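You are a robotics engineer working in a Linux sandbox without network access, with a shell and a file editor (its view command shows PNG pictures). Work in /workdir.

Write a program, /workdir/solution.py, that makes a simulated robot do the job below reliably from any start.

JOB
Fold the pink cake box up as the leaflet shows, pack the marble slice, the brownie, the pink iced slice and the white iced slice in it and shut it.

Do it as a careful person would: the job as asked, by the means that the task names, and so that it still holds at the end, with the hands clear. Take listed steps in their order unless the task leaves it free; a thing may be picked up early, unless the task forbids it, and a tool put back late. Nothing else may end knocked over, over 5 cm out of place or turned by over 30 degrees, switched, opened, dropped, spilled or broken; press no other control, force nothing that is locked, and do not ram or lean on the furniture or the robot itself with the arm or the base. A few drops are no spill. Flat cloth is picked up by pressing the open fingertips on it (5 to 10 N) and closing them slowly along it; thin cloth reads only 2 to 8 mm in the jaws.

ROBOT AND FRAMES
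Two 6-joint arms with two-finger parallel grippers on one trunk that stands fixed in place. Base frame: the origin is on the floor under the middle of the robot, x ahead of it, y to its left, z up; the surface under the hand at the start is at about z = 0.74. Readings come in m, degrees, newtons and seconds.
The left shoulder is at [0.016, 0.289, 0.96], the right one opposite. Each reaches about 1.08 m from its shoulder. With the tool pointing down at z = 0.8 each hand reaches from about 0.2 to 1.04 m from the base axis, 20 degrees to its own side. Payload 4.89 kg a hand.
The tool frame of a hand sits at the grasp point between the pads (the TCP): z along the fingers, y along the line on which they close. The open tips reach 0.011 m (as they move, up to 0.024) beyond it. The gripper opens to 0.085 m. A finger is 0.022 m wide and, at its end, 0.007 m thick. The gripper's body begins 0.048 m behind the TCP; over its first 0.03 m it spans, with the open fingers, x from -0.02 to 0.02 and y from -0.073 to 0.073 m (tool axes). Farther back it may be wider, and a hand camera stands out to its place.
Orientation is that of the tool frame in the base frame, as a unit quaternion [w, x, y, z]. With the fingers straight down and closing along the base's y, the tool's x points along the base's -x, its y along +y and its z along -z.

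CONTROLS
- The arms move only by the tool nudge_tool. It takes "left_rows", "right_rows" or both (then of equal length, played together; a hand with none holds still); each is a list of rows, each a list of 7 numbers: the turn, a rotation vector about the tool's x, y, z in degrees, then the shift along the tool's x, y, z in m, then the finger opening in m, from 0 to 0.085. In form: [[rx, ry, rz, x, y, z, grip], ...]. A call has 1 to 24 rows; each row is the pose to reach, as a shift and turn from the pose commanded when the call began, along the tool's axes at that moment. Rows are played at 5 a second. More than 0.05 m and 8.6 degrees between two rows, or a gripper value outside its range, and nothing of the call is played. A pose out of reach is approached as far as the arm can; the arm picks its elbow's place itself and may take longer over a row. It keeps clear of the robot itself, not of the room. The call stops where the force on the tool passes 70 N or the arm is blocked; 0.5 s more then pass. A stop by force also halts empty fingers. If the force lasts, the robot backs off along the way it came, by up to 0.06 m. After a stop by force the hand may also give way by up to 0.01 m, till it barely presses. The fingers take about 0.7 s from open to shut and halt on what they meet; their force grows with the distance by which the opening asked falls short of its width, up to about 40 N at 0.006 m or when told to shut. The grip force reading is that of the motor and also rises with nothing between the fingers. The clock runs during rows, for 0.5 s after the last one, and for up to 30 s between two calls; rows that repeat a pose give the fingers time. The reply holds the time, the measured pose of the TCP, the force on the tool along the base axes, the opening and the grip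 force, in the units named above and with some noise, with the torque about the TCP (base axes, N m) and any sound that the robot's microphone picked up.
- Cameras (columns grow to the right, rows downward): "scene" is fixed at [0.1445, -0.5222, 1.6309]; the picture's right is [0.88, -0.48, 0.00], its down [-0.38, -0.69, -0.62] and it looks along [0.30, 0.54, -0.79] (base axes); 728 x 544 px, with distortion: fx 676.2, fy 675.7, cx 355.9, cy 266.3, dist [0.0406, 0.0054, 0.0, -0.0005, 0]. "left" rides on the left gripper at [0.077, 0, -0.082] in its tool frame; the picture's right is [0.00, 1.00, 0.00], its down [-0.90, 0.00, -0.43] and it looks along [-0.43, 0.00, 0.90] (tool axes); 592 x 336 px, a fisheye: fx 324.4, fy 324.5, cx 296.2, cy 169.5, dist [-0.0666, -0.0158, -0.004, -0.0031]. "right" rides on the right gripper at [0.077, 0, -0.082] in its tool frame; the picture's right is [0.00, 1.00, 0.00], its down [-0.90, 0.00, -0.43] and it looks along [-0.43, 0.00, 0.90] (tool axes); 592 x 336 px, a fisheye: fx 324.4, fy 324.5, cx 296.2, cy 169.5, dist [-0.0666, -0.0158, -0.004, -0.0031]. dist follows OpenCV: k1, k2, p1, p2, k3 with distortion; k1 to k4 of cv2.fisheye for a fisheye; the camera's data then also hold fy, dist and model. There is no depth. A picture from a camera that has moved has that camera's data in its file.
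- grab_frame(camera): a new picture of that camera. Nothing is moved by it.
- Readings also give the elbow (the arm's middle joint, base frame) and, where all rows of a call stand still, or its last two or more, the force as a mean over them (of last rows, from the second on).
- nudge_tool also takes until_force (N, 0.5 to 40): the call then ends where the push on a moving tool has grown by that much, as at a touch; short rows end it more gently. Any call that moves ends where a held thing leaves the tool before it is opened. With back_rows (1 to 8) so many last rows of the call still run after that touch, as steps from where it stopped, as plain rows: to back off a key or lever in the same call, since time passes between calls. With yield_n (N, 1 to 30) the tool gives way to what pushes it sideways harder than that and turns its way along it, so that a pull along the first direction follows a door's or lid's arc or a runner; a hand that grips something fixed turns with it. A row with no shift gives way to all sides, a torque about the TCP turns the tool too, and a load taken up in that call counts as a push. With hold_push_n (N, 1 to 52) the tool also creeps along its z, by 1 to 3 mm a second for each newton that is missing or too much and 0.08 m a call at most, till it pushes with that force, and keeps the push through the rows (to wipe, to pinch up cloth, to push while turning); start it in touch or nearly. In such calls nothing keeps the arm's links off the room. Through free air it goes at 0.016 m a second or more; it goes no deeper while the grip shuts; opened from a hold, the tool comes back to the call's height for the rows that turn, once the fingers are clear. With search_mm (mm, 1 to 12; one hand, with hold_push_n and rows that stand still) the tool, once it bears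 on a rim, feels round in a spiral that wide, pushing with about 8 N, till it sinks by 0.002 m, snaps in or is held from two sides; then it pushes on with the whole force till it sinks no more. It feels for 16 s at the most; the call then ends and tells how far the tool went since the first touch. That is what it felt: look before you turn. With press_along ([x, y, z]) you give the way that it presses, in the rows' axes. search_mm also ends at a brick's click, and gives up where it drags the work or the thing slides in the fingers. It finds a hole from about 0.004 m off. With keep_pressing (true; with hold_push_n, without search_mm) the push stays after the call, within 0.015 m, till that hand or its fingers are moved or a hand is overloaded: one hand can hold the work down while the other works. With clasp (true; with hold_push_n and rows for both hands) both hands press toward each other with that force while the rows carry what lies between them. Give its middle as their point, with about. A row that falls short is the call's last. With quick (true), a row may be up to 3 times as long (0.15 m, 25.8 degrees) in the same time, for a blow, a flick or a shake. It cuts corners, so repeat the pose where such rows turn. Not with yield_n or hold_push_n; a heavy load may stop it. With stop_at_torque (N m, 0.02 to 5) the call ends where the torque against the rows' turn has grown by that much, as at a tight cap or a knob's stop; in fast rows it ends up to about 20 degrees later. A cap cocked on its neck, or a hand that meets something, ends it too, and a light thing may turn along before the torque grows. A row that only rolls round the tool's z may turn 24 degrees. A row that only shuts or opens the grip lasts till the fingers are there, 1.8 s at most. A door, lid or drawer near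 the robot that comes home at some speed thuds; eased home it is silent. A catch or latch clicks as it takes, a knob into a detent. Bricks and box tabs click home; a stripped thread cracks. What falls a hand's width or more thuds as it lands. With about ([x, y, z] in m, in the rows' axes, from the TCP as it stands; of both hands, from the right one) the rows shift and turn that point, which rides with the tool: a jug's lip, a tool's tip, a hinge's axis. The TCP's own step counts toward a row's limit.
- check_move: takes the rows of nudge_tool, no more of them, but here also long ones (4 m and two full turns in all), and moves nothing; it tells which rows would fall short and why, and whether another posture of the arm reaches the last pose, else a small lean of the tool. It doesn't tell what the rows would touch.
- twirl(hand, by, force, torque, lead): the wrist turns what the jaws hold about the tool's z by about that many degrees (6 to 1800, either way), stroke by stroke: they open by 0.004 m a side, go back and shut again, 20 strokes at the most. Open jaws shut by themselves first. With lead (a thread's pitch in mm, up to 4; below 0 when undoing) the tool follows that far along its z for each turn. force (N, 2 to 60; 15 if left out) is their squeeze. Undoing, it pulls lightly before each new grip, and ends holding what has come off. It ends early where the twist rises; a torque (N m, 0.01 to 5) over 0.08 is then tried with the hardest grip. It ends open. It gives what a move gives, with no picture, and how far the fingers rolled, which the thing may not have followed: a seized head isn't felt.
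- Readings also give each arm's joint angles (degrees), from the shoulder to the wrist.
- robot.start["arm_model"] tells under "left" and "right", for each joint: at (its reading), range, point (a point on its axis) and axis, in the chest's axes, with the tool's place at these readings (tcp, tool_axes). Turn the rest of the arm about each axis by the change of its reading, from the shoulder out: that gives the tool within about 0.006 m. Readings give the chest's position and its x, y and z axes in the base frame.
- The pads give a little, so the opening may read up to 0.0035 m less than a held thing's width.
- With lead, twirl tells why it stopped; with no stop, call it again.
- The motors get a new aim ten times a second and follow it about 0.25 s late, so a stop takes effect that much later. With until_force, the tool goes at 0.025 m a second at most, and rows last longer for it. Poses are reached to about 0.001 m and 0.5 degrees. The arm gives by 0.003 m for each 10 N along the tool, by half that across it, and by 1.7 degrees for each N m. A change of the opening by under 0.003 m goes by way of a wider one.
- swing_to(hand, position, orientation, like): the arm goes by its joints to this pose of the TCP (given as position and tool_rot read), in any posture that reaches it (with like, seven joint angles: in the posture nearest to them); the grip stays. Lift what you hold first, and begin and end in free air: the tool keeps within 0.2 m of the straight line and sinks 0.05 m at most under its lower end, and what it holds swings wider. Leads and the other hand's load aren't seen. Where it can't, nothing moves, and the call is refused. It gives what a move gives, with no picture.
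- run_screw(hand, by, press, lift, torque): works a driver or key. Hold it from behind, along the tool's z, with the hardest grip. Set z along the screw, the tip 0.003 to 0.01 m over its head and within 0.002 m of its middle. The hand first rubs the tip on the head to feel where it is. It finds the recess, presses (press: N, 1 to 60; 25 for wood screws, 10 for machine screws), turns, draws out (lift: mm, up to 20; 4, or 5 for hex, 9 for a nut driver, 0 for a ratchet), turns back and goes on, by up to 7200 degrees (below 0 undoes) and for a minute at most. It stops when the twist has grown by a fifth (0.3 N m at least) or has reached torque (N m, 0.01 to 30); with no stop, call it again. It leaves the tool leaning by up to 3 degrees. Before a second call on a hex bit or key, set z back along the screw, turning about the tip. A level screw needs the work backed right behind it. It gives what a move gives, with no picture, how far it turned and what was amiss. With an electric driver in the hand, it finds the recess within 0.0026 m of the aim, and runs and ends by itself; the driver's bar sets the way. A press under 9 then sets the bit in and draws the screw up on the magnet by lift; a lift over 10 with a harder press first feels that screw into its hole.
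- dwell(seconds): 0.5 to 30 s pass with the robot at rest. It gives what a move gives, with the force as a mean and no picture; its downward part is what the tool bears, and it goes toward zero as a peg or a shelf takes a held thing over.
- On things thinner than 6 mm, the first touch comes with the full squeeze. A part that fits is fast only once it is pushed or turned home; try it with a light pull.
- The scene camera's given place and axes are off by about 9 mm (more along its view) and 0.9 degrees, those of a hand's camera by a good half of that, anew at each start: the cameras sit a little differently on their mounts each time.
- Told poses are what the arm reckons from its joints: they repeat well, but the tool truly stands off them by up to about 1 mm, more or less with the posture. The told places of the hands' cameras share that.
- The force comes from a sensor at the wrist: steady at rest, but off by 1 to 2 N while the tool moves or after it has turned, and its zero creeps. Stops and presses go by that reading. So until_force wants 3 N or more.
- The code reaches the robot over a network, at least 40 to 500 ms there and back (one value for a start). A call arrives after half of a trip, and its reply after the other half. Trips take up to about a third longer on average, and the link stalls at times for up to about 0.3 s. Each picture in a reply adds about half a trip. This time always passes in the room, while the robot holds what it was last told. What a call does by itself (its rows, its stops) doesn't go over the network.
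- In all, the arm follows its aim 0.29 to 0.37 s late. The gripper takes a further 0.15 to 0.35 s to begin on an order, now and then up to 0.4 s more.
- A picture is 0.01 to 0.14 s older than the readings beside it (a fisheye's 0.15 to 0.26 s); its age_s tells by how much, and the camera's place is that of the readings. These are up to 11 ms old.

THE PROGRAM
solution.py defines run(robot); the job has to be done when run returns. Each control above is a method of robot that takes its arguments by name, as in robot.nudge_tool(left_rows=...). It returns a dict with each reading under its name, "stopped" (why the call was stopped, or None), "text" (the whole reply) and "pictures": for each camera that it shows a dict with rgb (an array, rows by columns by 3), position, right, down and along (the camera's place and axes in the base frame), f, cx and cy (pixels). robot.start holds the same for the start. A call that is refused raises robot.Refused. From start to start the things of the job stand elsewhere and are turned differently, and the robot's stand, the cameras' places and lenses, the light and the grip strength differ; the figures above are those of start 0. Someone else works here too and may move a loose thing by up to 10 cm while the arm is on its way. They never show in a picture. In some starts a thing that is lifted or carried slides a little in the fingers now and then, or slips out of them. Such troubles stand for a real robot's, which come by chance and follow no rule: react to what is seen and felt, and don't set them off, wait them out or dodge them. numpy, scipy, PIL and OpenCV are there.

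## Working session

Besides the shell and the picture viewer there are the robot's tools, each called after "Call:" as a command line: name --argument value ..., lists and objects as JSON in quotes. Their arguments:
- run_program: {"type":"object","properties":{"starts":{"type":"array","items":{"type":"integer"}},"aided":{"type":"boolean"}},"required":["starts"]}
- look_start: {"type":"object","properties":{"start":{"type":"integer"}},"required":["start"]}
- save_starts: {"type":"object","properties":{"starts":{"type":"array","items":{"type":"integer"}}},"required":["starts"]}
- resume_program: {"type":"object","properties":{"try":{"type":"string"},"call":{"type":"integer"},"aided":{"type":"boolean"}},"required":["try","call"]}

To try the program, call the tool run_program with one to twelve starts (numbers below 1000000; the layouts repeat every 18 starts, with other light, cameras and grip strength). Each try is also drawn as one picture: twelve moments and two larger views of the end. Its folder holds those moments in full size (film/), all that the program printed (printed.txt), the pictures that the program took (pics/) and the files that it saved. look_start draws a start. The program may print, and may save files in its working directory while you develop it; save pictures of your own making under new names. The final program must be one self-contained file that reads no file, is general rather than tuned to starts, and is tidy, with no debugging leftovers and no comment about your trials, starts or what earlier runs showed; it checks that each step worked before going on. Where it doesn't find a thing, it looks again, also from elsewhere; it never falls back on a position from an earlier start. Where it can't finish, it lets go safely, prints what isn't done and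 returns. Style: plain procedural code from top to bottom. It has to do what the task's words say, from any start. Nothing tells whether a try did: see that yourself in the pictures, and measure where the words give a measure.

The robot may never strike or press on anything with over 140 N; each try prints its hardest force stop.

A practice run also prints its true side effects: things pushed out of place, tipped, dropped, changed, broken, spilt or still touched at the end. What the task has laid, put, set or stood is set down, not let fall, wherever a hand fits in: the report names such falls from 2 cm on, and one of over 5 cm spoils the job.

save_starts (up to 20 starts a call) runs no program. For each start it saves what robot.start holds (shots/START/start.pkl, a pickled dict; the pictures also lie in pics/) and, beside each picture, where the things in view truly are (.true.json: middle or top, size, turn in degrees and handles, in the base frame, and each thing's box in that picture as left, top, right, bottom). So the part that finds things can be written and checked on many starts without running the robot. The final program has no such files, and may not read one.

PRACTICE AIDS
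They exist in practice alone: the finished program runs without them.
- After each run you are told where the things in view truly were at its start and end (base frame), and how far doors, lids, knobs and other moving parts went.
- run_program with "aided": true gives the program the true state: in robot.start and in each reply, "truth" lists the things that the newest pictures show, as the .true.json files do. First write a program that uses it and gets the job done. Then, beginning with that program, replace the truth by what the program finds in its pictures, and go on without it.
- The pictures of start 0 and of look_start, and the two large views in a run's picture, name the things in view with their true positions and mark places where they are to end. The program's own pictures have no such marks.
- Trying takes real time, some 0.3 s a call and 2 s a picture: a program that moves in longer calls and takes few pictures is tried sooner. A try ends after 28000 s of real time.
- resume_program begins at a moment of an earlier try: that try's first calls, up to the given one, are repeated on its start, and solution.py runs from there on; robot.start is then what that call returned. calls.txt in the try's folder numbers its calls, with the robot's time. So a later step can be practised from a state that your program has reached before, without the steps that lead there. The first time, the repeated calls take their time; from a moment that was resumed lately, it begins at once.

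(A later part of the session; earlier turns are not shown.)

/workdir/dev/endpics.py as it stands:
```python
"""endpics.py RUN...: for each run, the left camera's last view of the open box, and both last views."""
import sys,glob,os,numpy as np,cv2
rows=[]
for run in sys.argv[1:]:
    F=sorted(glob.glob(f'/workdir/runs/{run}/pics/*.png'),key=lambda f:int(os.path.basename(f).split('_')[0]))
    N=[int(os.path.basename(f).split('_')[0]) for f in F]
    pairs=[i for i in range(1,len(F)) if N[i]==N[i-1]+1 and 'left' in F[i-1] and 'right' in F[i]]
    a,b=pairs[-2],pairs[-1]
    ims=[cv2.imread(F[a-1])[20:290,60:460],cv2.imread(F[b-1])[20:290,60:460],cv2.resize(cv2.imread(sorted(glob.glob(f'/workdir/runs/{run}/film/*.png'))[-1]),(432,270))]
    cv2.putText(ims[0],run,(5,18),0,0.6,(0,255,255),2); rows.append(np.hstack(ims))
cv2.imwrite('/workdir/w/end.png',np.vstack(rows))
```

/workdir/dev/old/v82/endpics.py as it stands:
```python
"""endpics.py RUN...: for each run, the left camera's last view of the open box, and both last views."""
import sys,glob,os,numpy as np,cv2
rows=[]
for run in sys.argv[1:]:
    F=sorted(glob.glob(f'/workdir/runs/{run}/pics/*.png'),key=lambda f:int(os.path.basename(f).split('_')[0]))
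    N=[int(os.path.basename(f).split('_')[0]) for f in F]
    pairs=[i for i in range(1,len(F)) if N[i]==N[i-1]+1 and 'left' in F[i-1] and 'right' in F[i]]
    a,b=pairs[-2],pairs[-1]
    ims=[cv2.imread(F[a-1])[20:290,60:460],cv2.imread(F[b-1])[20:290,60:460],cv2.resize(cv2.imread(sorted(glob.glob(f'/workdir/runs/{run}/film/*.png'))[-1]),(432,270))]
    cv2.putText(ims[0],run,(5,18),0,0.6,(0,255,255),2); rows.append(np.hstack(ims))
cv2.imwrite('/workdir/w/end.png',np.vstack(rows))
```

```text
truly, at the start (base frame, m): pink cake box middle [0.436, 0.069, 0.741], turned -73.0 degrees; marble slice middle [0.497, -0.209, 0.755], turned 166.0 degrees; pink cake box inside top [0.438, 0.07, 0.742], turned -73.0 degrees; brownie middle [0.416, -0.189, 0.755], turned 166.0 degrees; pink iced slice middle [0.391, -0.286, 0.755], turned 166.0 degrees; white iced slice middle [0.473, -0.306, 0.755], turned 166.0 degrees; pink cake box right lid wing middle [0.642, 0.013, 0.741], turned to 0.0 degrees (shut 90.0, open 0.0); pink cake box lid middle [0.607, 0.12, 0.741], turned to 0.0 degrees (shut 90.0, open 0.0); pink cake box lid flap middle [0.686, 0.144, 0.741], turned to -0.0 degrees (shut 90.0, open 0.0); pink cake box right back ear middle [0.557, -0.022, 0.741], turned to 0.0 degrees (shut 90.0, open 0.0); pink cake box back wall middle [0.523, 0.095, 0.741], turned to -0.0 degrees (shut 90.0, open 0.0); pink cake box left lid wing middle [0.578, 0.228, 0.741], turned to 0.0 degrees (shut 90.0, open 0.0); pink cake box right side middle [0.471, -0.048, 0.741], turned to -0.0 degrees (shut 90.0, open 0.0); box leaflet middle [0.912, 0.182, 0.873], turned -90.0 degrees; pink cake box left back ear middle [0.488, 0.212, 0.741], turned to 0.0 degrees (shut 90.0, open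 0.0); churn bridge middle [0.581, -0.765, 0.793], turned -90.0 degrees
truly, at the end (base frame, m): pink cake box right lid wing middle [0.422, 0.049, 0.773], turned to 94.5 degrees (shut 90.0, open 0.0); pink cake box left lid wing middle [0.423, 0.231, 0.773], turned to 93.5 degrees (shut 90.0, open 0.0); pink cake box lid middle [0.426, 0.139, 0.793], turned to 92.4 degrees (shut 90.0, open 0.0); pink cake box right side middle [0.42, 0.043, 0.767], turned to 89.5 degrees (shut 90.0, open 0.0); pink cake box left side middle [0.421, 0.236, 0.767], turned to 89.5 degrees (shut 90.0, open 0.0); pink cake box back wall middle [0.486, 0.139, 0.767], turned to 87.7 degrees (shut 90.0, open 0.0); pink cake box wall top middle [0.358, 0.14, 0.793], turned to 84.3 degrees (shut 90.0, open 0.0); pink cake box lid flap middle [0.364, 0.14, 0.771], turned to 87.4 degrees (shut 90.0, open 0.0); pink cake box inner wall middle [0.361, 0.14, 0.768], turned to 94.9 degrees (shut 90.0, open 0.0); pink cake box front wall middle [0.355, 0.14, 0.767], turned to 89.5 degrees (shut 90.0, open 0.0); cake finger tray middle [0.444, -0.247, 0.745], turned 166.0 degrees
truly, parts that move: pink cake box right lid wing turns from 90 (shut) to 0 (open) degrees: 0 at the start, 0 to 162 on the way, 94.5 at the end; pink cake box lid turns from 90 (shut) to 0 (open) degrees: 0 at the start, -1.9 to 93.3 on the way, 92.4 at the end; pink cake box lid flap turns from 90 (shut) to 0 (open) degrees: -0 at the start, -0.1 to 125.7 on the way, 87.4 at the end; pink cake box right back ear turns from 90 (shut) to 0 (open) degrees: 0 at the start, -7.8 to 155.7 on the way, 89.5 at the end; pink cake box back wall turns from 90 (shut) to 0 (open) degrees: -0 at the start, -2.4 to 87.7 on the way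, 87.7 at the end; pink cake box left lid wing turns from 90 (shut) to 0 (open) degrees: 0 at the start, -0.1 to 159.9 on the way, 93.5 at the end; pink cake box right side turns from 90 (shut) to 0 (open) degrees: -0 at the start, -0 to 141.5 on the way, 89.5 at the end; pink cake box left back ear turns from 90 (shut) to 0 (open) degrees: 0 at the start, -8.1 to 156.9 on the way, 89.5 at the end

start 87: the program ran to its end; ended at 593 s after 311 calls; force stops 0; side effects: none; picture: runs/092_start87/film.png
truly, at the start (base frame, m): pink cake box middle [0.398, 0.171, 0.741], turned -89.0 degrees; marble slice middle [0.46, -0.084, 0.755], turned 171.0 degrees; pink cake box inside top [0.399, 0.171, 0.742], turned -89.0 degrees; brownie middle [0.377, -0.071, 0.755], turned 171.0 degrees; pink iced slice middle [0.361, -0.17, 0.755], turned 171.0 degrees; white iced slice middle [0.444, -0.183, 0.755], turned 171.0 degrees; pink cake box left lid wing middle [0.578, 0.285, 0.741], turned to 0.0 degrees (shut 90.0, open 0.0); pink cake box lid flap middle [0.659, 0.174, 0.741], turned to -0.0 degrees (shut 90.0, open 0.0); pink cake box lid middle [0.576, 0.173, 0.741], turned to -0.0 degrees (shut 90.0, open 0.0); pink cake box left back ear middle [0.487, 0.294, 0.741], turned to 0.0 degrees (shut 90.0, open 0.0); pink cake box back wall middle [0.489, 0.172, 0.741], turned to -0.0 degrees (shut 90.0, open 0.0); box leaflet middle [0.916, 0.164, 0.873], turned -89.0 degrees; pink cake box right lid wing middle [0.581, 0.061, 0.741], turned to 0.0 degrees (shut 90.0, open 0.0); cake finger tray middle [0.411, -0.127, 0.745], turned 171.0 degrees; pink cake box left side middle [0.397, 0.293, 0.741], turned to -0.0 degrees (shut 90.0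, open 0.0); pink cake box right back ear middle [0.49, 0.05, 0.741], turned to 0.0 degrees (shut 90.0, open 0.0)
truly, at the end (base frame, m): pink cake box right lid wing middle [0.421, 0.094, 0.773], turned to 93.8 degrees (shut 90.0, open 0.0); pink cake box left lid wing middle [0.425, 0.276, 0.773], turned to 94.1 degrees (shut 90.0, open 0.0); pink cake box lid middle [0.427, 0.185, 0.793], turned to 92.2 degrees (shut 90.0, open 0.0); pink cake box right side middle [0.419, 0.089, 0.767], turned to 89.4 degrees (shut 90.0, open 0.0); pink cake box left side middle [0.423, 0.281, 0.767], turned to 89.4 degrees (shut 90.0, open 0.0); pink cake box back wall middle [0.487, 0.184, 0.767], turned to 87.7 degrees (shut 90.0, open 0.0); pink cake box wall top middle [0.358, 0.186, 0.793], turned to 84.3 degrees (shut 90.0, open 0.0); pink cake box lid flap middle [0.365, 0.186, 0.771], turned to 87.6 degrees (shut 90.0, open 0.0); pink cake box inner wall middle [0.361, 0.186, 0.768], turned to 94.9 degrees (shut 90.0, open 0.0); pink cake box front wall middle [0.356, 0.187, 0.767], turned to 89.5 degrees (shut 90.0, open 0.0); cake finger tray middle [0.411, -0.127, 0.745], turned 171.0 degrees
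truly, parts that move: pink cake box left lid wing turns from 90 (shut) to 0 (open) degrees: 0 at the start, -0.1 to 161.5 on the way, 94.1 at the end; pink cake box lid flap turns from 90 (shut) to 0 (open) degrees: -0 at the start, -0.1 to 125.1 on the way, 87.6 at the end; pink cake box lid turns from 90 (shut) to 0 (open) degrees: -0 at the start, -1.1 to 92.4 on the way, 92.2 at the end; pink cake box left back ear turns from 90 (shut) to 0 (open) degrees: 0 at the start, -9.8 to 155.6 on the way, 89.5 at the end; pink cake box back wall turns from 90 (shut) to 0 (open) degrees: -0 at the start, -2.3 to 87.7 on the way, 87.7 at the end; pink cake box right lid wing turns from 90 (shut) to 0 (open) degrees: 0 at the start, 0 to 160.7 on the way, 93.8 at the end; pink cake box left side turns from 90 (shut) to 0 (open) degrees: -0 at the start, -0 to 142.5 on the way, 89.4 at the end; pink cake box right back ear turns from 90 (shut) to 0 (open) degrees: 0 at the start, -6.7 to 155.1 on the way, 89.5 at the end

start 88: the program ran to its end; ended at 623 s after 346 calls; force stops 0; side effects: none; picture: runs/092_start88/film.png
truly, at the start (base frame, m): pink cake box middle [0.357, 0.141, 0.741], turned -58.0 degrees; marble slice middle [0.343, -0.175, 0.755], turned -115.0 degrees; pink cake box inside top [0.358, 0.142, 0.742], turned -58.0 degrees; brownie middle [0.307, -0.251, 0.755], turned -115.0 degrees; pink iced slice middle [0.397, -0.294, 0.755], turned -115.0 degrees; white iced slice middle [0.433, -0.218, 0.755], turned -115.0 degrees; box leaflet middle [0.851, 0.223, 0.873], turned -92.0 degrees; pink cake box right lid wing middle [0.57, 0.141, 0.741], turned to 0.0 degrees (shut 90.0, open 0.0); pink cake box lid flap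 middle [0.579, 0.278, 0.741], turned to -0.0 degrees (shut 90.0, open 0.0); pink cake box right back ear middle [0.497, 0.085, 0.741], turned to 0.0 degrees (shut 90.0, open 0.0); pink cake box lid middle [0.508, 0.234, 0.741], turned to -0.0 degrees (shut 90.0, open 0.0); pink cake box back wall middle [0.434, 0.189, 0.741], turned to -0.0 degrees (shut 90.0, open 0.0); cake finger tray middle [0.37, -0.234, 0.745], turned -115.0 degrees; pink cake box right side middle [0.42, 0.037, 0.741], turned to -0.0 degrees (shut 90.0, open 0.0); pink cake box left lid wing middle [0.452, 0.332, 0.741], turned to 0.0 degrees (shut 90.0, open 0.0); pink cake box left back ear middle [0.369, 0.292, 0.741], turned to 0.0 degrees (shut 90.0, open 0.0)
truly, at the end (base frame, m): pink cake box left lid wing middle [0.419, 0.231, 0.773], turned to 93.9 degrees (shut 90.0, open 0.0); pink cake box right lid wing middle [0.421, 0.048, 0.773], turned to 92.5 degrees (shut 90.0, open 0.0); pink cake box lid middle [0.423, 0.139, 0.793], turned to 92.3 degrees (shut 90.0, open 0.0); pink cake box left side middle [0.417, 0.236, 0.767], turned to 89.4 degrees (shut 90.0, open 0.0); pink cake box right side middle [0.419, 0.043, 0.767], turned to 89.4 degrees (shut 90.0, open 0.0); pink cake box back wall middle [0.484, 0.14, 0.767], turned to 87.7 degrees (shut 90.0, open 0.0); pink cake box wall top middle [0.355, 0.139, 0.793], turned to 86.4 degrees (shut 90.0, open 0.0); pink cake box lid flap middle [0.362, 0.139, 0.771], turned to 87.5 degrees (shut 90.0, open 0.0); pink cake box inner wall middle [0.358, 0.139, 0.768], turned to 92.8 degrees (shut 90.0, open 0.0); pink cake box front wall middle [0.353, 0.139, 0.767], turned to 89.5 degrees (shut 90.0, open 0.0); cake finger tray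 middle [0.37, -0.234, 0.745], turned -115.0 degrees; box leaflet middle [0.851, 0.223, 0.873], turned -92.0 degrees
truly, parts that move: pink cake box right lid wing turns from 90 (shut) to 0 (open) degrees: 0 at the start, 0 to 159.1 on the way, 92.5 at the end; pink cake box lid flap turns from 90 (shut) to 0 (open) degrees: -0 at the start, -0.2 to 126 on the way, 87.5 at the end; pink cake box right back ear turns from 90 (shut) to 0 (open) degrees: 0 at the start, -7 to 156.1 on the way, 89.5 at the end; pink cake box lid turns from 90 (shut) to 0 (open) degrees: -0 at the start, -0.7 to 92.7 on the way, 92.3 at the end; pink cake box back wall turns from 90 (shut) to 0 (open) degrees: -0 at the start, -2.4 to 87.7 on the way, 87.7 at the end; pink cake box right side turns from 90 (shut) to 0 (open) degrees: -0 at the start, -0 to 141.1 on the way, 89.4 at the end; pink cake box left lid wing turns from 90 (shut) to 0 (open) degrees: 0 at the start, 0 to 161 on the way, 93.9 at the end; pink cake box left back ear turns from 90 (shut) to 0 (open) degrees: 0 at the start, -8.6 to 156 on the way, 89.5 at the end

start 90017: the program ran to its end; ended at 649 s after 322 calls; force stops 0; side effects: none; picture: runs/092_start90017/film.png
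truly, at the start (base frame, m): pink cake box middle [0.43, 0.182, 0.741], turned -115.0 degrees; marble slice middle [0.378, -0.184, 0.755], turned -33.0 degrees; pink cake box inside top [0.431, 0.181, 0.742], turned -115.0 degrees; brownie middle [0.449, -0.23, 0.755], turned -33.0 degrees; pink iced slice middle [0.504, -0.147, 0.755], turned -33.0 degrees; white iced slice middle [0.433, -0.101, 0.755], turned -33.0 degrees; pink cake box left lid wing middle [0.641, 0.206, 0.741], turned to 0.0 degrees (shut 90.0, open 0.0); pink cake box left back ear middle [0.563, 0.254, 0.741], turned to 0.0 degrees (shut 90.0, open 0.0); box leaflet middle [0.903, 0.251, 0.873], turned -88.0 degrees; pink cake box lid middle [0.591, 0.106, 0.741], turned to 0.0 degrees (shut 90.0, open 0.0); pink cake box lid flap middle [0.666, 0.071, 0.741], turned to -0.0 degrees (shut 90.0, open 0.0); pink cake box back wall middle [0.512, 0.143, 0.741], turned to -0.0 degrees (shut 90.0, open 0.0); pink cake box left side middle [0.482, 0.292, 0.741], turned to -0.0 degrees (shut 90.0, open 0.0); cake finger tray middle [0.441, -0.166, 0.745], turned -33.0 degrees; pink cake box right lid wing middle [0.546, 0.003, 0.741], turned to 0.0 degrees (shut 90.0, open 0.0); pink cake box left front ear middle [0.399, 0.331, 0.741], turned to -0.0 degrees (shut 90.0, open 0.0)
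truly, at the end (base frame, m): pink cake box middle [0.416, 0.165, 0.741], turned -90.0 degrees; pink cake box right lid wing middle [0.418, 0.074, 0.774], turned to 94.0 degrees (shut 90.0, open 0.0); pink cake box lid middle [0.422, 0.165, 0.793], turned to 92.1 degrees (shut 90.0, open 0.0); pink cake box right side middle [0.416, 0.068, 0.767], turned to 89.6 degrees (shut 90.0, open 0.0); pink cake box left lid wing middle [0.419, 0.256, 0.774], turned to 93.8 degrees (shut 90.0, open 0.0); pink cake box left side middle [0.417, 0.261, 0.767], turned to 89.4 degrees (shut 90.0, open 0.0); pink cake box back wall middle [0.482, 0.164, 0.767], turned to 87.7 degrees (shut 90.0, open 0.0); pink cake box wall top middle [0.354, 0.165, 0.793], turned to 85.7 degrees (shut 90.0, open 0.0); pink cake box right front ear middle [0.354, 0.098, 0.767], turned to 89.6 degrees (shut 90.0, open 0.0); pink cake box lid flap middle [0.36, 0.165, 0.771], turned to 87.7 degrees (shut 90.0, open 0.0); pink cake box inner wall middle [0.357, 0.165, 0.768], turned to 93.5 degrees (shut 90.0, open 0.0); pink cake box front wall middle [0.352, 0.165, 0.767], turned to 89.5 degrees (shut 90.0, open 0.0); cake finger tray middle [0.441, -0.166, 0.745], turned -33.0 degrees
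truly, parts that move: pink cake box left lid wing turns from 90 (shut) to 0 (open) degrees: 0 at the start, -0.1 to 160.8 on the way, 93.8 at the end; pink cake box left back ear turns from 90 (shut) to 0 (open) degrees: 0 at the start, -8.9 to 155.1 on the way, 89.5 at the end; pink cake box lid turns from 90 (shut) to 0 (open) degrees: 0 at the start, -0.9 to 92.5 on the way, 92.1 at the end; pink cake box lid flap turns from 90 (shut) to 0 (open) degrees: -0 at the start, -0.2 to 124.8 on the way, 87.7 at the end; pink cake box back wall turns from 90 (shut) to 0 (open) degrees: -0 at the start, -2.3 to 87.7 on the way, 87.7 at the end; pink cake box left side turns from 90 (shut) to 0 (open) degrees: -0 at the start, -0 to 142.1 on the way, 89.4 at the end; pink cake box right lid wing turns from 90 (shut) to 0 (open) degrees: 0 at the start, 0 to 160.7 on the way, 94 at the end; pink cake box left front ear turns from 90 (shut) to 0 (open) degrees: -0 at the start, -8.9 to 148.3 on the way, 89.8 at the end

start 180000: the program ran to its end; ended at 657 s after 311 calls; force stops 0; side effects: none; picture: runs/092_start180000/film.png
truly, at the start (base frame, m): pink cake box middle [0.409, 0.124, 0.741], turned -104.0 degrees; marble slice middle [0.393, -0.274, 0.755], turned -45.0 degrees; pink cake box inside top [0.41, 0.124, 0.742], turned -104.0 degrees; brownie middle [0.453, -0.333, 0.755], turned -45.0 degrees; pink iced slice middle [0.523, -0.262, 0.755], turned -45.0 degrees; white iced slice middle [0.463, -0.203, 0.755], turned -45.0 degrees; pink cake box right lid wing middle [0.556, -0.029, 0.741], turned to 0.0 degrees (shut 90.0, open 0.0); pink cake box lid middle [0.581, 0.08, 0.741], turned to -0.0 degrees (shut 90.0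, open 0.0); pink cake box right back ear middle [0.466, -0.016, 0.741], turned to 0.0 degrees (shut 90.0, open 0.0); pink cake box back wall middle [0.497, 0.102, 0.741], turned to -0.0 degrees (shut 90.0, open 0.0); pink cake box lid flap middle [0.662, 0.059, 0.741], turned to -0.0 degrees (shut 90.0, open 0.0); pink cake box right side middle [0.379, 0.006, 0.741], turned to 0.0 degrees (shut 90.0, open 0.0); cake finger tray middle [0.458, -0.268, 0.745], turned -45.0 degrees; pink cake box left lid wing middle [0.612, 0.188, 0.741], turned to 0.0 degrees (shut 90.0, open 0.0); pink cake box left back ear middle [0.527, 0.22, 0.741], turned to 0.0 degrees (shut 90.0, open 0.0); pink cake box left side middle [0.44, 0.243, 0.741], turned to -0.0 degrees (shut 90.0, open 0.0)
truly, at the end (base frame, m): pink cake box right lid wing middle [0.422, 0.049, 0.773], turned to 94.2 degrees (shut 90.0, open 0.0); pink cake box lid middle [0.426, 0.14, 0.792], turned to 92.9 degrees (shut 90.0, open 0.0); pink cake box left lid wing middle [0.425, 0.231, 0.773], turned to 94.4 degrees (shut 90.0, open 0.0); pink cake box right side middle [0.419, 0.044, 0.767], turned to 89.5 degrees (shut 90.0, open 0.0); pink cake box left side middle [0.423, 0.236, 0.767], turned to 89.5 degrees (shut 90.0, open 0.0); pink cake box back wall middle [0.487, 0.139, 0.767], turned to 87.7 degrees (shut 90.0, open 0.0); pink cake box wall top middle [0.358, 0.141, 0.793], turned to 85.3 degrees (shut 90.0, open 0.0); pink cake box inner wall middle [0.361, 0.141, 0.768], turned to 93.9 degrees (shut 90.0, open 0.0); pink cake box front wall middle [0.356, 0.141, 0.767], turned to 89.5 degrees (shut 90.0, open 0.0); cake finger tray middle [0.458, -0.268, 0.745], turned -45.0 degrees
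truly, parts that move: pink cake box right lid wing turns from 90 (shut) to 0 (open) degrees: 0 at the start, 0 to 161.3 on the way, 94.2 at the end; pink cake box lid turns from 90 (shut) to 0 (open) degrees: -0 at the start, -0.8 to 93.1 on the way, 92.9 at the end; pink cake box right back ear turns from 90 (shut) to 0 (open) degrees: 0 at the start, -8.1 to 156.3 on the way, 89.5 at the end; pink cake box back wall turns from 90 (shut) to 0 (open) degrees: -0 at the start, -2.3 to 87.7 on the way, 87.7 at the end; pink cake box lid flap turns from 90 (shut) to 0 (open) degrees: -0 at the start, -0.1 to 126.2 on the way, 87 at the end; pink cake box right side turns from 90 (shut) to 0 (open) degrees: 0 at the start, 0 to 141.6 on the way, 89.5 at the end; pink cake box left lid wing turns from 90 (shut) to 0 (open) degrees: 0 at the start, -0.1 to 161.5 on the way, 94.4 at the end; pink cake box left back ear turns from 90 (shut) to 0 (open) degrees: 0 at the start, -9.5 to 156.6 on the way, 89.5 at the end

start 270001: the program ran to its end; ended at 559 s after 308 calls; force stops 0; side effects: none; picture: runs/092_start270001/film.png
truly, at the start (base frame, m): pink cake box middle [0.379, 0.144, 0.741], turned -96.0 degrees; marble slice middle [0.378, -0.107, 0.755], turned -161.0 degrees; pink cake box inside top [0.381, 0.143, 0.742], turned -96.0 degrees; brownie middle [0.299, -0.134, 0.755], turned -161.0 degrees; pink iced slice middle [0.331, -0.229, 0.755], turned -161.0 degrees; white iced slice middle [0.411, -0.202, 0.755], turned -161.0 degrees; pink cake box left lid wing middle [0.571, 0.236, 0.741], turned to 0.0 degrees (shut 90.0, open 0.0); pink cake box lid middle [0.556, 0.125, 0.741], turned to 0.0 degrees (shut 90.0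, open 0.0); pink cake box lid flap middle [0.639, 0.117, 0.741], turned to -0.0 degrees (shut 90.0, open 0.0); pink cake box left back ear middle [0.481, 0.255, 0.741], turned to 0.0 degrees (shut 90.0, open 0.0); pink cake box back wall middle [0.47, 0.134, 0.741], turned to -0.0 degrees (shut 90.0, open 0.0); box leaflet middle [0.864, 0.23, 0.873], turned -86.0 degrees; pink cake box right lid wing middle [0.548, 0.013, 0.741], turned to 0.0 degrees (shut 90.0, open 0.0); pink cake box left side middle [0.392, 0.265, 0.741], turned to -0.0 degrees (shut 90.0, open 0.0); pink cake box right back ear middle [0.456, 0.013, 0.741], turned to 0.0 degrees (shut 90.0, open 0.0); cake finger tray middle [0.355, -0.168, 0.745], turned -161.0 degrees
truly, at the end (base frame, m): pink cake box right lid wing middle [0.431, 0.068, 0.774], turned to 93.6 degrees (shut 90.0, open 0.0); pink cake box left lid wing middle [0.437, 0.251, 0.774], turned to 93.3 degrees (shut 90.0, open 0.0); pink cake box lid middle [0.437, 0.159, 0.793], turned to 92.1 degrees (shut 90.0, open 0.0); pink cake box right side middle [0.428, 0.063, 0.767], turned to 89.4 degrees (shut 90.0, open 0.0); pink cake box left side middle [0.435, 0.256, 0.767], turned to 89.4 degrees (shut 90.0, open 0.0); pink cake box back wall middle [0.497, 0.157, 0.767], turned to 87.7 degrees (shut 90.0, open 0.0); pink cake box wall top middle [0.369, 0.162, 0.793], turned to 85.6 degrees (shut 90.0, open 0.0); pink cake box right front ear middle [0.367, 0.095, 0.767], turned to 89.6 degrees (shut 90.0, open 0.0); pink cake box lid flap middle [0.376, 0.161, 0.771], turned to 87.7 degrees (shut 90.0, open 0.0); pink cake box inner wall middle [0.372, 0.161, 0.768], turned to 93.6 degrees (shut 90.0, open 0.0); pink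 cake box front wall middle [0.367, 0.162, 0.767], turned to 89.5 degrees (shut 90.0, open 0.0); cake finger tray middle [0.355, -0.168, 0.745], turned -161.0 degrees; box leaflet middle [0.864, 0.23, 0.873], turned -86.0 degrees
truly, parts that move: pink cake box left lid wing turns from 90 (shut) to 0 (open) degrees: 0 at the start, -0.1 to 160.4 on the way, 93.3 at the end; pink cake box lid turns from 90 (shut) to 0 (open) degrees: 0 at the start, -0.9 to 92.4 on the way, 92.1 at the end; pink cake box lid flap turns from 90 (shut) to 0 (open) degrees: -0 at the start, -0.1 to 124.1 on the way, 87.7 at the end; pink cake box left back ear turns from 90 (shut) to 0 (open) degrees: 0 at the start, -9.1 to 156.1 on the way, 89.5 at the end; pink cake box back wall turns from 90 (shut) to 0 (open) degrees: -0 at the start, -2.4 to 87.7 on the way, 87.7 at the end; pink cake box right lid wing turns from 90 (shut) to 0 (open) degrees: 0 at the start, 0 to 160.9 on the way, 93.6 at the end; pink cake box left side turns from 90 (shut) to 0 (open) degrees: -0 at the start, -0 to 142.2 on the way, 89.4 at the end; pink cake box right back ear turns from 90 (shut) to 0 (open) degrees: 0 at the start, -6.4 to 156.7 on the way, 89.5 at the end

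start 360002: the program ran to its end; ended at 680 s after 312 calls; force stops 0; side effects: none; picture: runs/092_start360002/film.png
truly, at the start (base frame, m): pink cake box middle [0.513, 0.165, 0.741], turned -90.0 degrees; marble slice middle [0.541, -0.116, 0.755], turned -173.0 degrees; pink cake box inside top [0.514, 0.165, 0.742], turned -90.0 degrees; brownie middle [0.458, -0.126, 0.755], turned -173.0 degrees; pink iced slice middle [0.469, -0.225, 0.755], turned -173.0 degrees; white iced slice middle [0.553, -0.216, 0.755], turned -173.0 degrees; pink cake box back wall middle [0.604, 0.165, 0.741], turned to -0.0 degrees (shut 90.0, open 0.0); pink cake box right back ear middle [0.602, 0.043, 0.741], turned to 0.0 degrees (shut 90.0, open 0.0); pink cake box lid middle [0.691, 0.165, 0.741], turned to 0.0 degrees (shut 90.0, open 0.0); pink cake box right lid wing middle [0.693, 0.052, 0.741], turned to 0.0 degrees (shut 90.0, open 0.0); pink cake box right side middle [0.512, 0.043, 0.741], turned to -0.0 degrees (shut 90.0, open 0.0); pink cake box left back ear middle [0.604, 0.287, 0.741], turned to 0.0 degrees (shut 90.0, open 0.0); pink cake box left lid wing middle [0.695, 0.277, 0.741], turned to 0.0 degrees (shut 90.0, open 0.0); pink cake box lid flap middle [0.774, 0.164, 0.741], turned to -0.0 degrees (shut 90.0, open 0.0); pink cake box left side middle [0.514, 0.288, 0.741], turned to -0.0 degrees (shut 90.0, open 0.0); pink cake box front wall middle [0.422, 0.166, 0.741], turned to -0.0 degrees (shut 90.0, open 0.0)
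truly, at the end (base frame, m): pink cake box middle [0.417, 0.14, 0.741], turned -90.0 degrees; pink cake box right lid wing middle [0.419, 0.049, 0.774], turned to 94.0 degrees (shut 90.0, open 0.0); pink cake box left lid wing middle [0.419, 0.232, 0.774], turned to 93.7 degrees (shut 90.0, open 0.0); pink cake box lid middle [0.423, 0.14, 0.794], turned to 91.8 degrees (shut 90.0, open 0.0); pink cake box right side middle [0.417, 0.044, 0.767], turned to 89.4 degrees (shut 90.0, open 0.0); pink cake box left side middle [0.417, 0.237, 0.767], turned to 89.4 degrees (shut 90.0, open 0.0); pink cake box back wall middle [0.483, 0.14, 0.767], turned to 87.7 degrees (shut 90.0, open 0.0); pink cake box wall top middle [0.354, 0.14, 0.793], turned to 83.8 degrees (shut 90.0, open 0.0); pink cake box left front ear middle [0.354, 0.207, 0.767], turned to 89.6 degrees (shut 90.0, open 0.0); pink cake box lid flap middle [0.361, 0.14, 0.772], turned to 88.0 degrees (shut 90.0, open 0.0); pink cake box inner wall middle [0.357, 0.14, 0.768], turned to 95.3 degrees (shut 90.0, open 0.0); pink cake box front wall middle [0.352, 0.14, 0.767], turned to 89.5 degrees (shut 90.0, open 0.0); cake finger tray middle [0.505, -0.171, 0.745], turned -173.0 degrees
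truly, parts that move: pink cake box back wall turns from 90 (shut) to 0 (open) degrees: -0 at the start, -2.4 to 87.7 on the way, 87.7 at the end; pink cake box right back ear turns from 90 (shut) to 0 (open) degrees: 0 at the start, -9.3 to 157.3 on the way, 89.5 at the end; pink cake box lid turns from 90 (shut) to 0 (open) degrees: 0 at the start, -0.9 to 92.1 on the way, 91.8 at the end; pink cake box right lid wing turns from 90 (shut) to 0 (open) degrees: 0 at the start, 0 to 160.5 on the way, 94 at the end; pink cake box right side turns from 90 (shut) to 0 (open) degrees: -0 at the start, -0 to 142.3 on the way, 89.4 at the end; pink cake box left back ear turns from 90 (shut) to 0 (open) degrees: 0 at the start, -8.3 to 157.9 on the way, 89.5 at the end; pink cake box left lid wing turns from 90 (shut) to 0 (open) degrees: 0 at the start, -0.1 to 160.2 on the way, 93.7 at the end; pink cake box lid flap turns from 90 (shut) to 0 (open) degrees: -0 at the start, -0.1 to 125.8 on the way, 88 at the end

start 450003: the program ran to its end; ended at 734 s after 320 calls; force stops 0; side effects: none; picture: runs/092_start450003/film.png
truly, at the start (base frame, m): pink cake box middle [0.478, 0.265, 0.741], turned -61.0 degrees; marble slice middle [0.571, -0.137, 0.755], turned 162.0 degrees; pink cake box inside top [0.479, 0.266, 0.742], turned -61.0 degrees; brownie middle [0.492, -0.111, 0.755], turned 162.0 degrees; pink iced slice middle [0.46, -0.206, 0.755], turned 162.0 degrees; white iced slice middle [0.54, -0.232, 0.755], turned 162.0 degrees; cake finger tray middle [0.516, -0.171, 0.745], turned 162.0 degrees; pink cake box back wall middle [0.557, 0.309, 0.741], turned to -0.0 degrees (shut 90.0, open 0.0); pink cake box lid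 middle [0.634, 0.351, 0.741], turned to 0.0 degrees (shut 90.0, open 0.0); pink cake box left back ear middle [0.498, 0.415, 0.741], turned to 0.0 degrees (shut 90.0, open 0.0); pink cake box right back ear middle [0.615, 0.202, 0.741], turned to 0.0 degrees (shut 90.0, open 0.0); pink cake box left lid wing middle [0.583, 0.451, 0.741], turned to 0.0 degrees (shut 90.0, open 0.0); pink cake box right lid wing middle [0.69, 0.254, 0.741], turned to 0.0 degrees (shut 90.0, open 0.0); pink cake box lid flap middle [0.706, 0.391, 0.741], turned to -0.0 degrees (shut 90.0, open 0.0); pink cake box left side middle [0.419, 0.373, 0.741], turned to -0.0 degrees (shut 90.0, open 0.0); pink cake box right side middle [0.536, 0.158, 0.741], turned to -0.0 degrees (shut 90.0, open 0.0)
truly, at the end (base frame, m): pink cake box right lid wing middle [0.42, 0.064, 0.773], turned to 93.7 degrees (shut 90.0, open 0.0); pink cake box lid middle [0.423, 0.155, 0.793], turned to 92.4 degrees (shut 90.0, open 0.0); pink cake box right side middle [0.418, 0.059, 0.767], turned to 89.4 degrees (shut 90.0, open 0.0); pink cake box left lid wing middle [0.42, 0.246, 0.773], turned to 94.3 degrees (shut 90.0, open 0.0); pink cake box left side middle [0.418, 0.251, 0.767], turned to 89.4 degrees (shut 90.0, open 0.0); pink cake box back wall middle [0.483, 0.155, 0.767], turned to 87.7 degrees (shut 90.0, open 0.0); pink cake box wall top middle [0.355, 0.155, 0.793], turned to 84.8 degrees (shut 90.0, open 0.0); pink cake box left front ear middle [0.356, 0.222, 0.767], turned to 89.6 degrees (shut 90.0, open 0.0); pink cake box lid flap middle [0.362, 0.155, 0.771], turned to 87.5 degrees (shut 90.0, open 0.0); pink cake box inner wall middle [0.358, 0.155, 0.768], turned to 94.4 degrees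 (shut 90.0, open 0.0); pink cake box front wall middle [0.353, 0.155, 0.767], turned to 89.5 degrees (shut 90.0, open 0.0); cake finger tray middle [0.516, -0.171, 0.745], turned 162.0 degrees
truly, parts that move: pink cake box back wall turns from 90 (shut) to 0 (open) degrees: -0 at the start, -2.4 to 87.7 on the way, 87.7 at the end; pink cake box lid turns from 90 (shut) to 0 (open) degrees: 0 at the start, -0.9 to 92.7 on the way, 92.4 at the end; pink cake box left back ear turns from 90 (shut) to 0 (open) degrees: 0 at the start, -7.6 to 155.9 on the way, 89.5 at the end; pink cake box right back ear turns from 90 (shut) to 0 (open) degrees: 0 at the start, -9.6 to 157.1 on the way, 89.5 at the end; pink cake box left lid wing turns from 90 (shut) to 0 (open) degrees: 0 at the start, 0 to 160.8 on the way, 94.3 at the end; pink cake box right lid wing turns from 90 (shut) to 0 (open) degrees: 0 at the start, 0 to 160 on the way, 93.7 at the end; pink cake box lid flap turns from 90 (shut) to 0 (open) degrees: -0 at the start, -0.1 to 125.8 on the way, 87.5 at the end; pink cake box left side turns from 90 (shut) to 0 (open) degrees: -0 at the start, -0 to 141.4 on the way, 89.4 at the end

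start 540004: the program ran to its end; ended at 588 s after 316 calls; force stops 1, the hardest at 70 N; side effects: none; picture: runs/092_start540004/film.png
truly, at the start (base frame, m): pink cake box middle [0.373, 0.196, 0.741], turned -64.0 degrees; marble slice middle [0.384, -0.076, 0.755], turned -91.0 degrees; pink cake box inside top [0.374, 0.196, 0.742], turned -64.0 degrees; brownie middle [0.383, -0.16, 0.755], turned -91.0 degrees; pink iced slice middle [0.483, -0.162, 0.755], turned -91.0 degrees; white iced slice middle [0.484, -0.078, 0.755], turned -91.0 degrees; cake finger tray middle [0.433, -0.119, 0.745], turned -91.0 degrees; pink cake box lid middle [0.533, 0.273, 0.741], turned to 0.0 degrees (shut 90.0, open 0.0); pink cake box back wall middle [0.454, 0.235, 0.741], turned to -0.0 degrees (shut 90.0, open 0.0); pink cake box right lid wing middle [0.585, 0.174, 0.741], turned to 0.0 degrees (shut 90.0, open 0.0); pink cake box right back ear middle [0.507, 0.125, 0.741], turned to 0.0 degrees (shut 90.0, open 0.0); pink cake box lid flap middle [0.607, 0.31, 0.741], turned to -0.0 degrees (shut 90.0, open 0.0); pink cake box left lid wing middle [0.487, 0.376, 0.741], turned to 0.0 degrees (shut 90.0, open 0.0); pink cake box left back ear middle [0.4, 0.344, 0.741], turned to 0.0 degrees (shut 90.0, open 0.0); pink cake box right side middle [0.426, 0.086, 0.741], turned to -0.0 degrees (shut 90.0, open 0.0); pink cake box left side middle [0.319, 0.305, 0.741], turned to -0.0 degrees (shut 90.0, open 0.0)
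truly, at the end (base frame, m): pink cake box right lid wing middle [0.424, 0.079, 0.772], turned to 93.0 degrees (shut 90.0, open 0.0); pink cake box left lid wing middle [0.42, 0.262, 0.772], turned to 93.1 degrees (shut 90.0, open 0.0); pink cake box lid middle [0.425, 0.171, 0.792], turned to 93.5 degrees (shut 90.0, open 0.0); pink cake box right side middle [0.421, 0.074, 0.767], turned to 89.5 degrees (shut 90.0, open 0.0); pink cake box left side middle [0.417, 0.267, 0.767], turned to 89.5 degrees (shut 90.0, open 0.0); pink cake box back wall middle [0.485, 0.172, 0.767], turned to 87.8 degrees (shut 90.0, open 0.0); pink cake box wall top middle [0.356, 0.169, 0.793], turned to 86.0 degrees (shut 90.0, open 0.0); pink cake box lid flap middle [0.363, 0.169, 0.768], turned to 86.4 degrees (shut 90.0, open 0.0); pink cake box inner wall middle [0.359, 0.169, 0.768], turned to 93.2 degrees (shut 90.0, open 0.0); pink cake box front wall middle [0.354, 0.169, 0.767], turned to 89.5 degrees (shut 90.0, open 0.0); cake finger tray middle [0.433, -0.119, 0.745], turned -91.0 degrees; box leaflet middle [0.851, 0.223, 0.873], turned -90.0 degrees
truly, parts that move: pink cake box lid turns from 90 (shut) to 0 (open) degrees: 0 at the start, -0.9 to 93.7 on the way, 93.5 at the end; pink cake box back wall turns from 90 (shut) to 0 (open) degrees: -0 at the start, -2.4 to 87.8 on the way, 87.8 at the end; pink cake box right lid wing turns from 90 (shut) to 0 (open) degrees: 0 at the start, 0 to 159.6 on the way, 93 at the end; pink cake box right back ear turns from 90 (shut) to 0 (open) degrees: 0 at the start, -7 to 156.4 on the way, 89.5 at the end; pink cake box lid flap turns from 90 (shut) to 0 (open) degrees: -0 at the start, -0.1 to 123.9 on the way, 86.4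 at the end; pink cake box left lid wing turns from 90 (shut) to 0 (open) degrees: 0 at the start, 0 to 161 on the way, 93.1 at the end; pink cake box left back ear turns from 90 (shut) to 0 (open) degrees: 0 at the start, -9.6 to 157.2 on the way, 89.5 at the end; pink cake box right side turns from 90 (shut) to 0 (open) degrees: -0 at the start, -0 to 141.1 on the way, 89.5 at the end
```

```bash
cd /workdir/dev; for r in ../runs/092_start*; do echo $r $(wc -c < $r/printed.txt); cat $r/printed.txt; done; python3 endpics.py 092_start83 092_start84 092_start85 092_start86 092_start87 092_start88; cp ../w/end.png ../w/end_a.png; python3 endpics.py 092_start90017 092_start180000 092_start270001 092_start360002 092_start450003 092_start540004; cp ../w/end.png ../w/end_b.png; tail -32 ../runs/092_start540004/calls.txt; echo; tail -28 ../runs/092_start450003/calls.txt; cat res.py
```

```text
../runs/092_start180000 0
../runs/092_start270001 0
../runs/092_start360002 0
../runs/092_start450003 0
../runs/092_start540004 0
../runs/092_start83 0
../runs/092_start84 0
../runs/092_start85 0
../runs/092_start86 0
../runs/092_start87 0
../runs/092_start88 0
../runs/092_start90017 0
285 532.6 s nudge_tool
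286 536.0 s nudge_tool
287 537.5 s nudge_tool
288 539.1 s nudge_tool
289 541.1 s nudge_tool
290 542.2 s dwell
291 542.4 s grab_frame
292 544.6 s nudge_tool
293 545.7 s dwell
294 545.9 s grab_frame
295 546.1 s grab_frame
296 550.2 s nudge_tool
297 550.4 s grab_frame
298 551.8 s nudge_tool
299 553.9 s nudge_tool
300 554.1 s grab_frame
301 558.3 s nudge_tool
302 560.7 s nudge_tool
303 562.7 s nudge_tool
304 565.8 s nudge_tool
305 567.2 s nudge_tool
306 569.8 s nudge_tool
307 571.4 s nudge_tool
308 572.8 s nudge_tool
309 574.5 s nudge_tool
310 576.9 s nudge_tool
311 580.5 s dwell
312 581.7 s nudge_tool
313 586.5 s nudge_tool
314 587.7 s dwell
315 587.9 s grab_frame
316 588.1 s grab_frame

293 674.0 s nudge_tool
294 675.5 s dwell
295 676.1 s grab_frame
296 678.8 s nudge_tool
297 680.3 s dwell
298 680.8 s grab_frame
299 681.6 s grab_frame
300 686.6 s nudge_tool
301 687.3 s grab_frame
302 689.3 s nudge_tool
303 691.9 s nudge_tool
304 692.3 s grab_frame
305 697.0 s nudge_tool
306 699.8 s nudge_tool
307 702.1 s nudge_tool
308 705.6 s nudge_tool
309 708.0 s nudge_tool
310 711.0 s nudge_tool
311 713.1 s nudge_tool
312 714.8 s nudge_tool
313 716.9 s nudge_tool
314 719.6 s nudge_tool
315 723.5 s dwell
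316 725.1 s nudge_tool
317 730.4 s nudge_tool
318 732.0 s dwell
319 732.4 s grab_frame
320 733.1 s grab_frame
"""res.py 'plan' run:call ... builds a solution.py that carries on from saved states (development only)."""
import sys,pickle,base64,os
S={}
for a in sys.argv[2:]:
    run,n=a.split(':'); n=int(n); t=float([l for l in open(f'/workdir/runs/{run}/calls.txt') if l.split()[0]==str(n)][0].split()[1])
    st=pickle.load(open(f'/workdir/runs/{run}/state_{n:03d}.pkl','rb')); st['heard']=''; S[t]=(n,st)
plan='\n'.join('        '+l for l in sys.argv[1].split('\n'))
open('/workdir/dev/_res.py','w').write(f'''
import base64
def run(robot):
    S = pickle.loads(base64.b64decode({base64.b64encode(pickle.dumps(S))!r}))
    n, st = S[min(S, key=lambda t: abs(t - robot.start['clock']))]; CALLS[0] = n
    state.clear(); state.update(alarms=[], packing=False); state.update(st); state['robot'] = Wrap(robot); wait(0.5)
    try:
{plan}
    except Trouble as trouble:
        print('Not done:', trouble)
''')
os.system('cd /workdir/dev; ./b.sh dbg.py _res.py')
```

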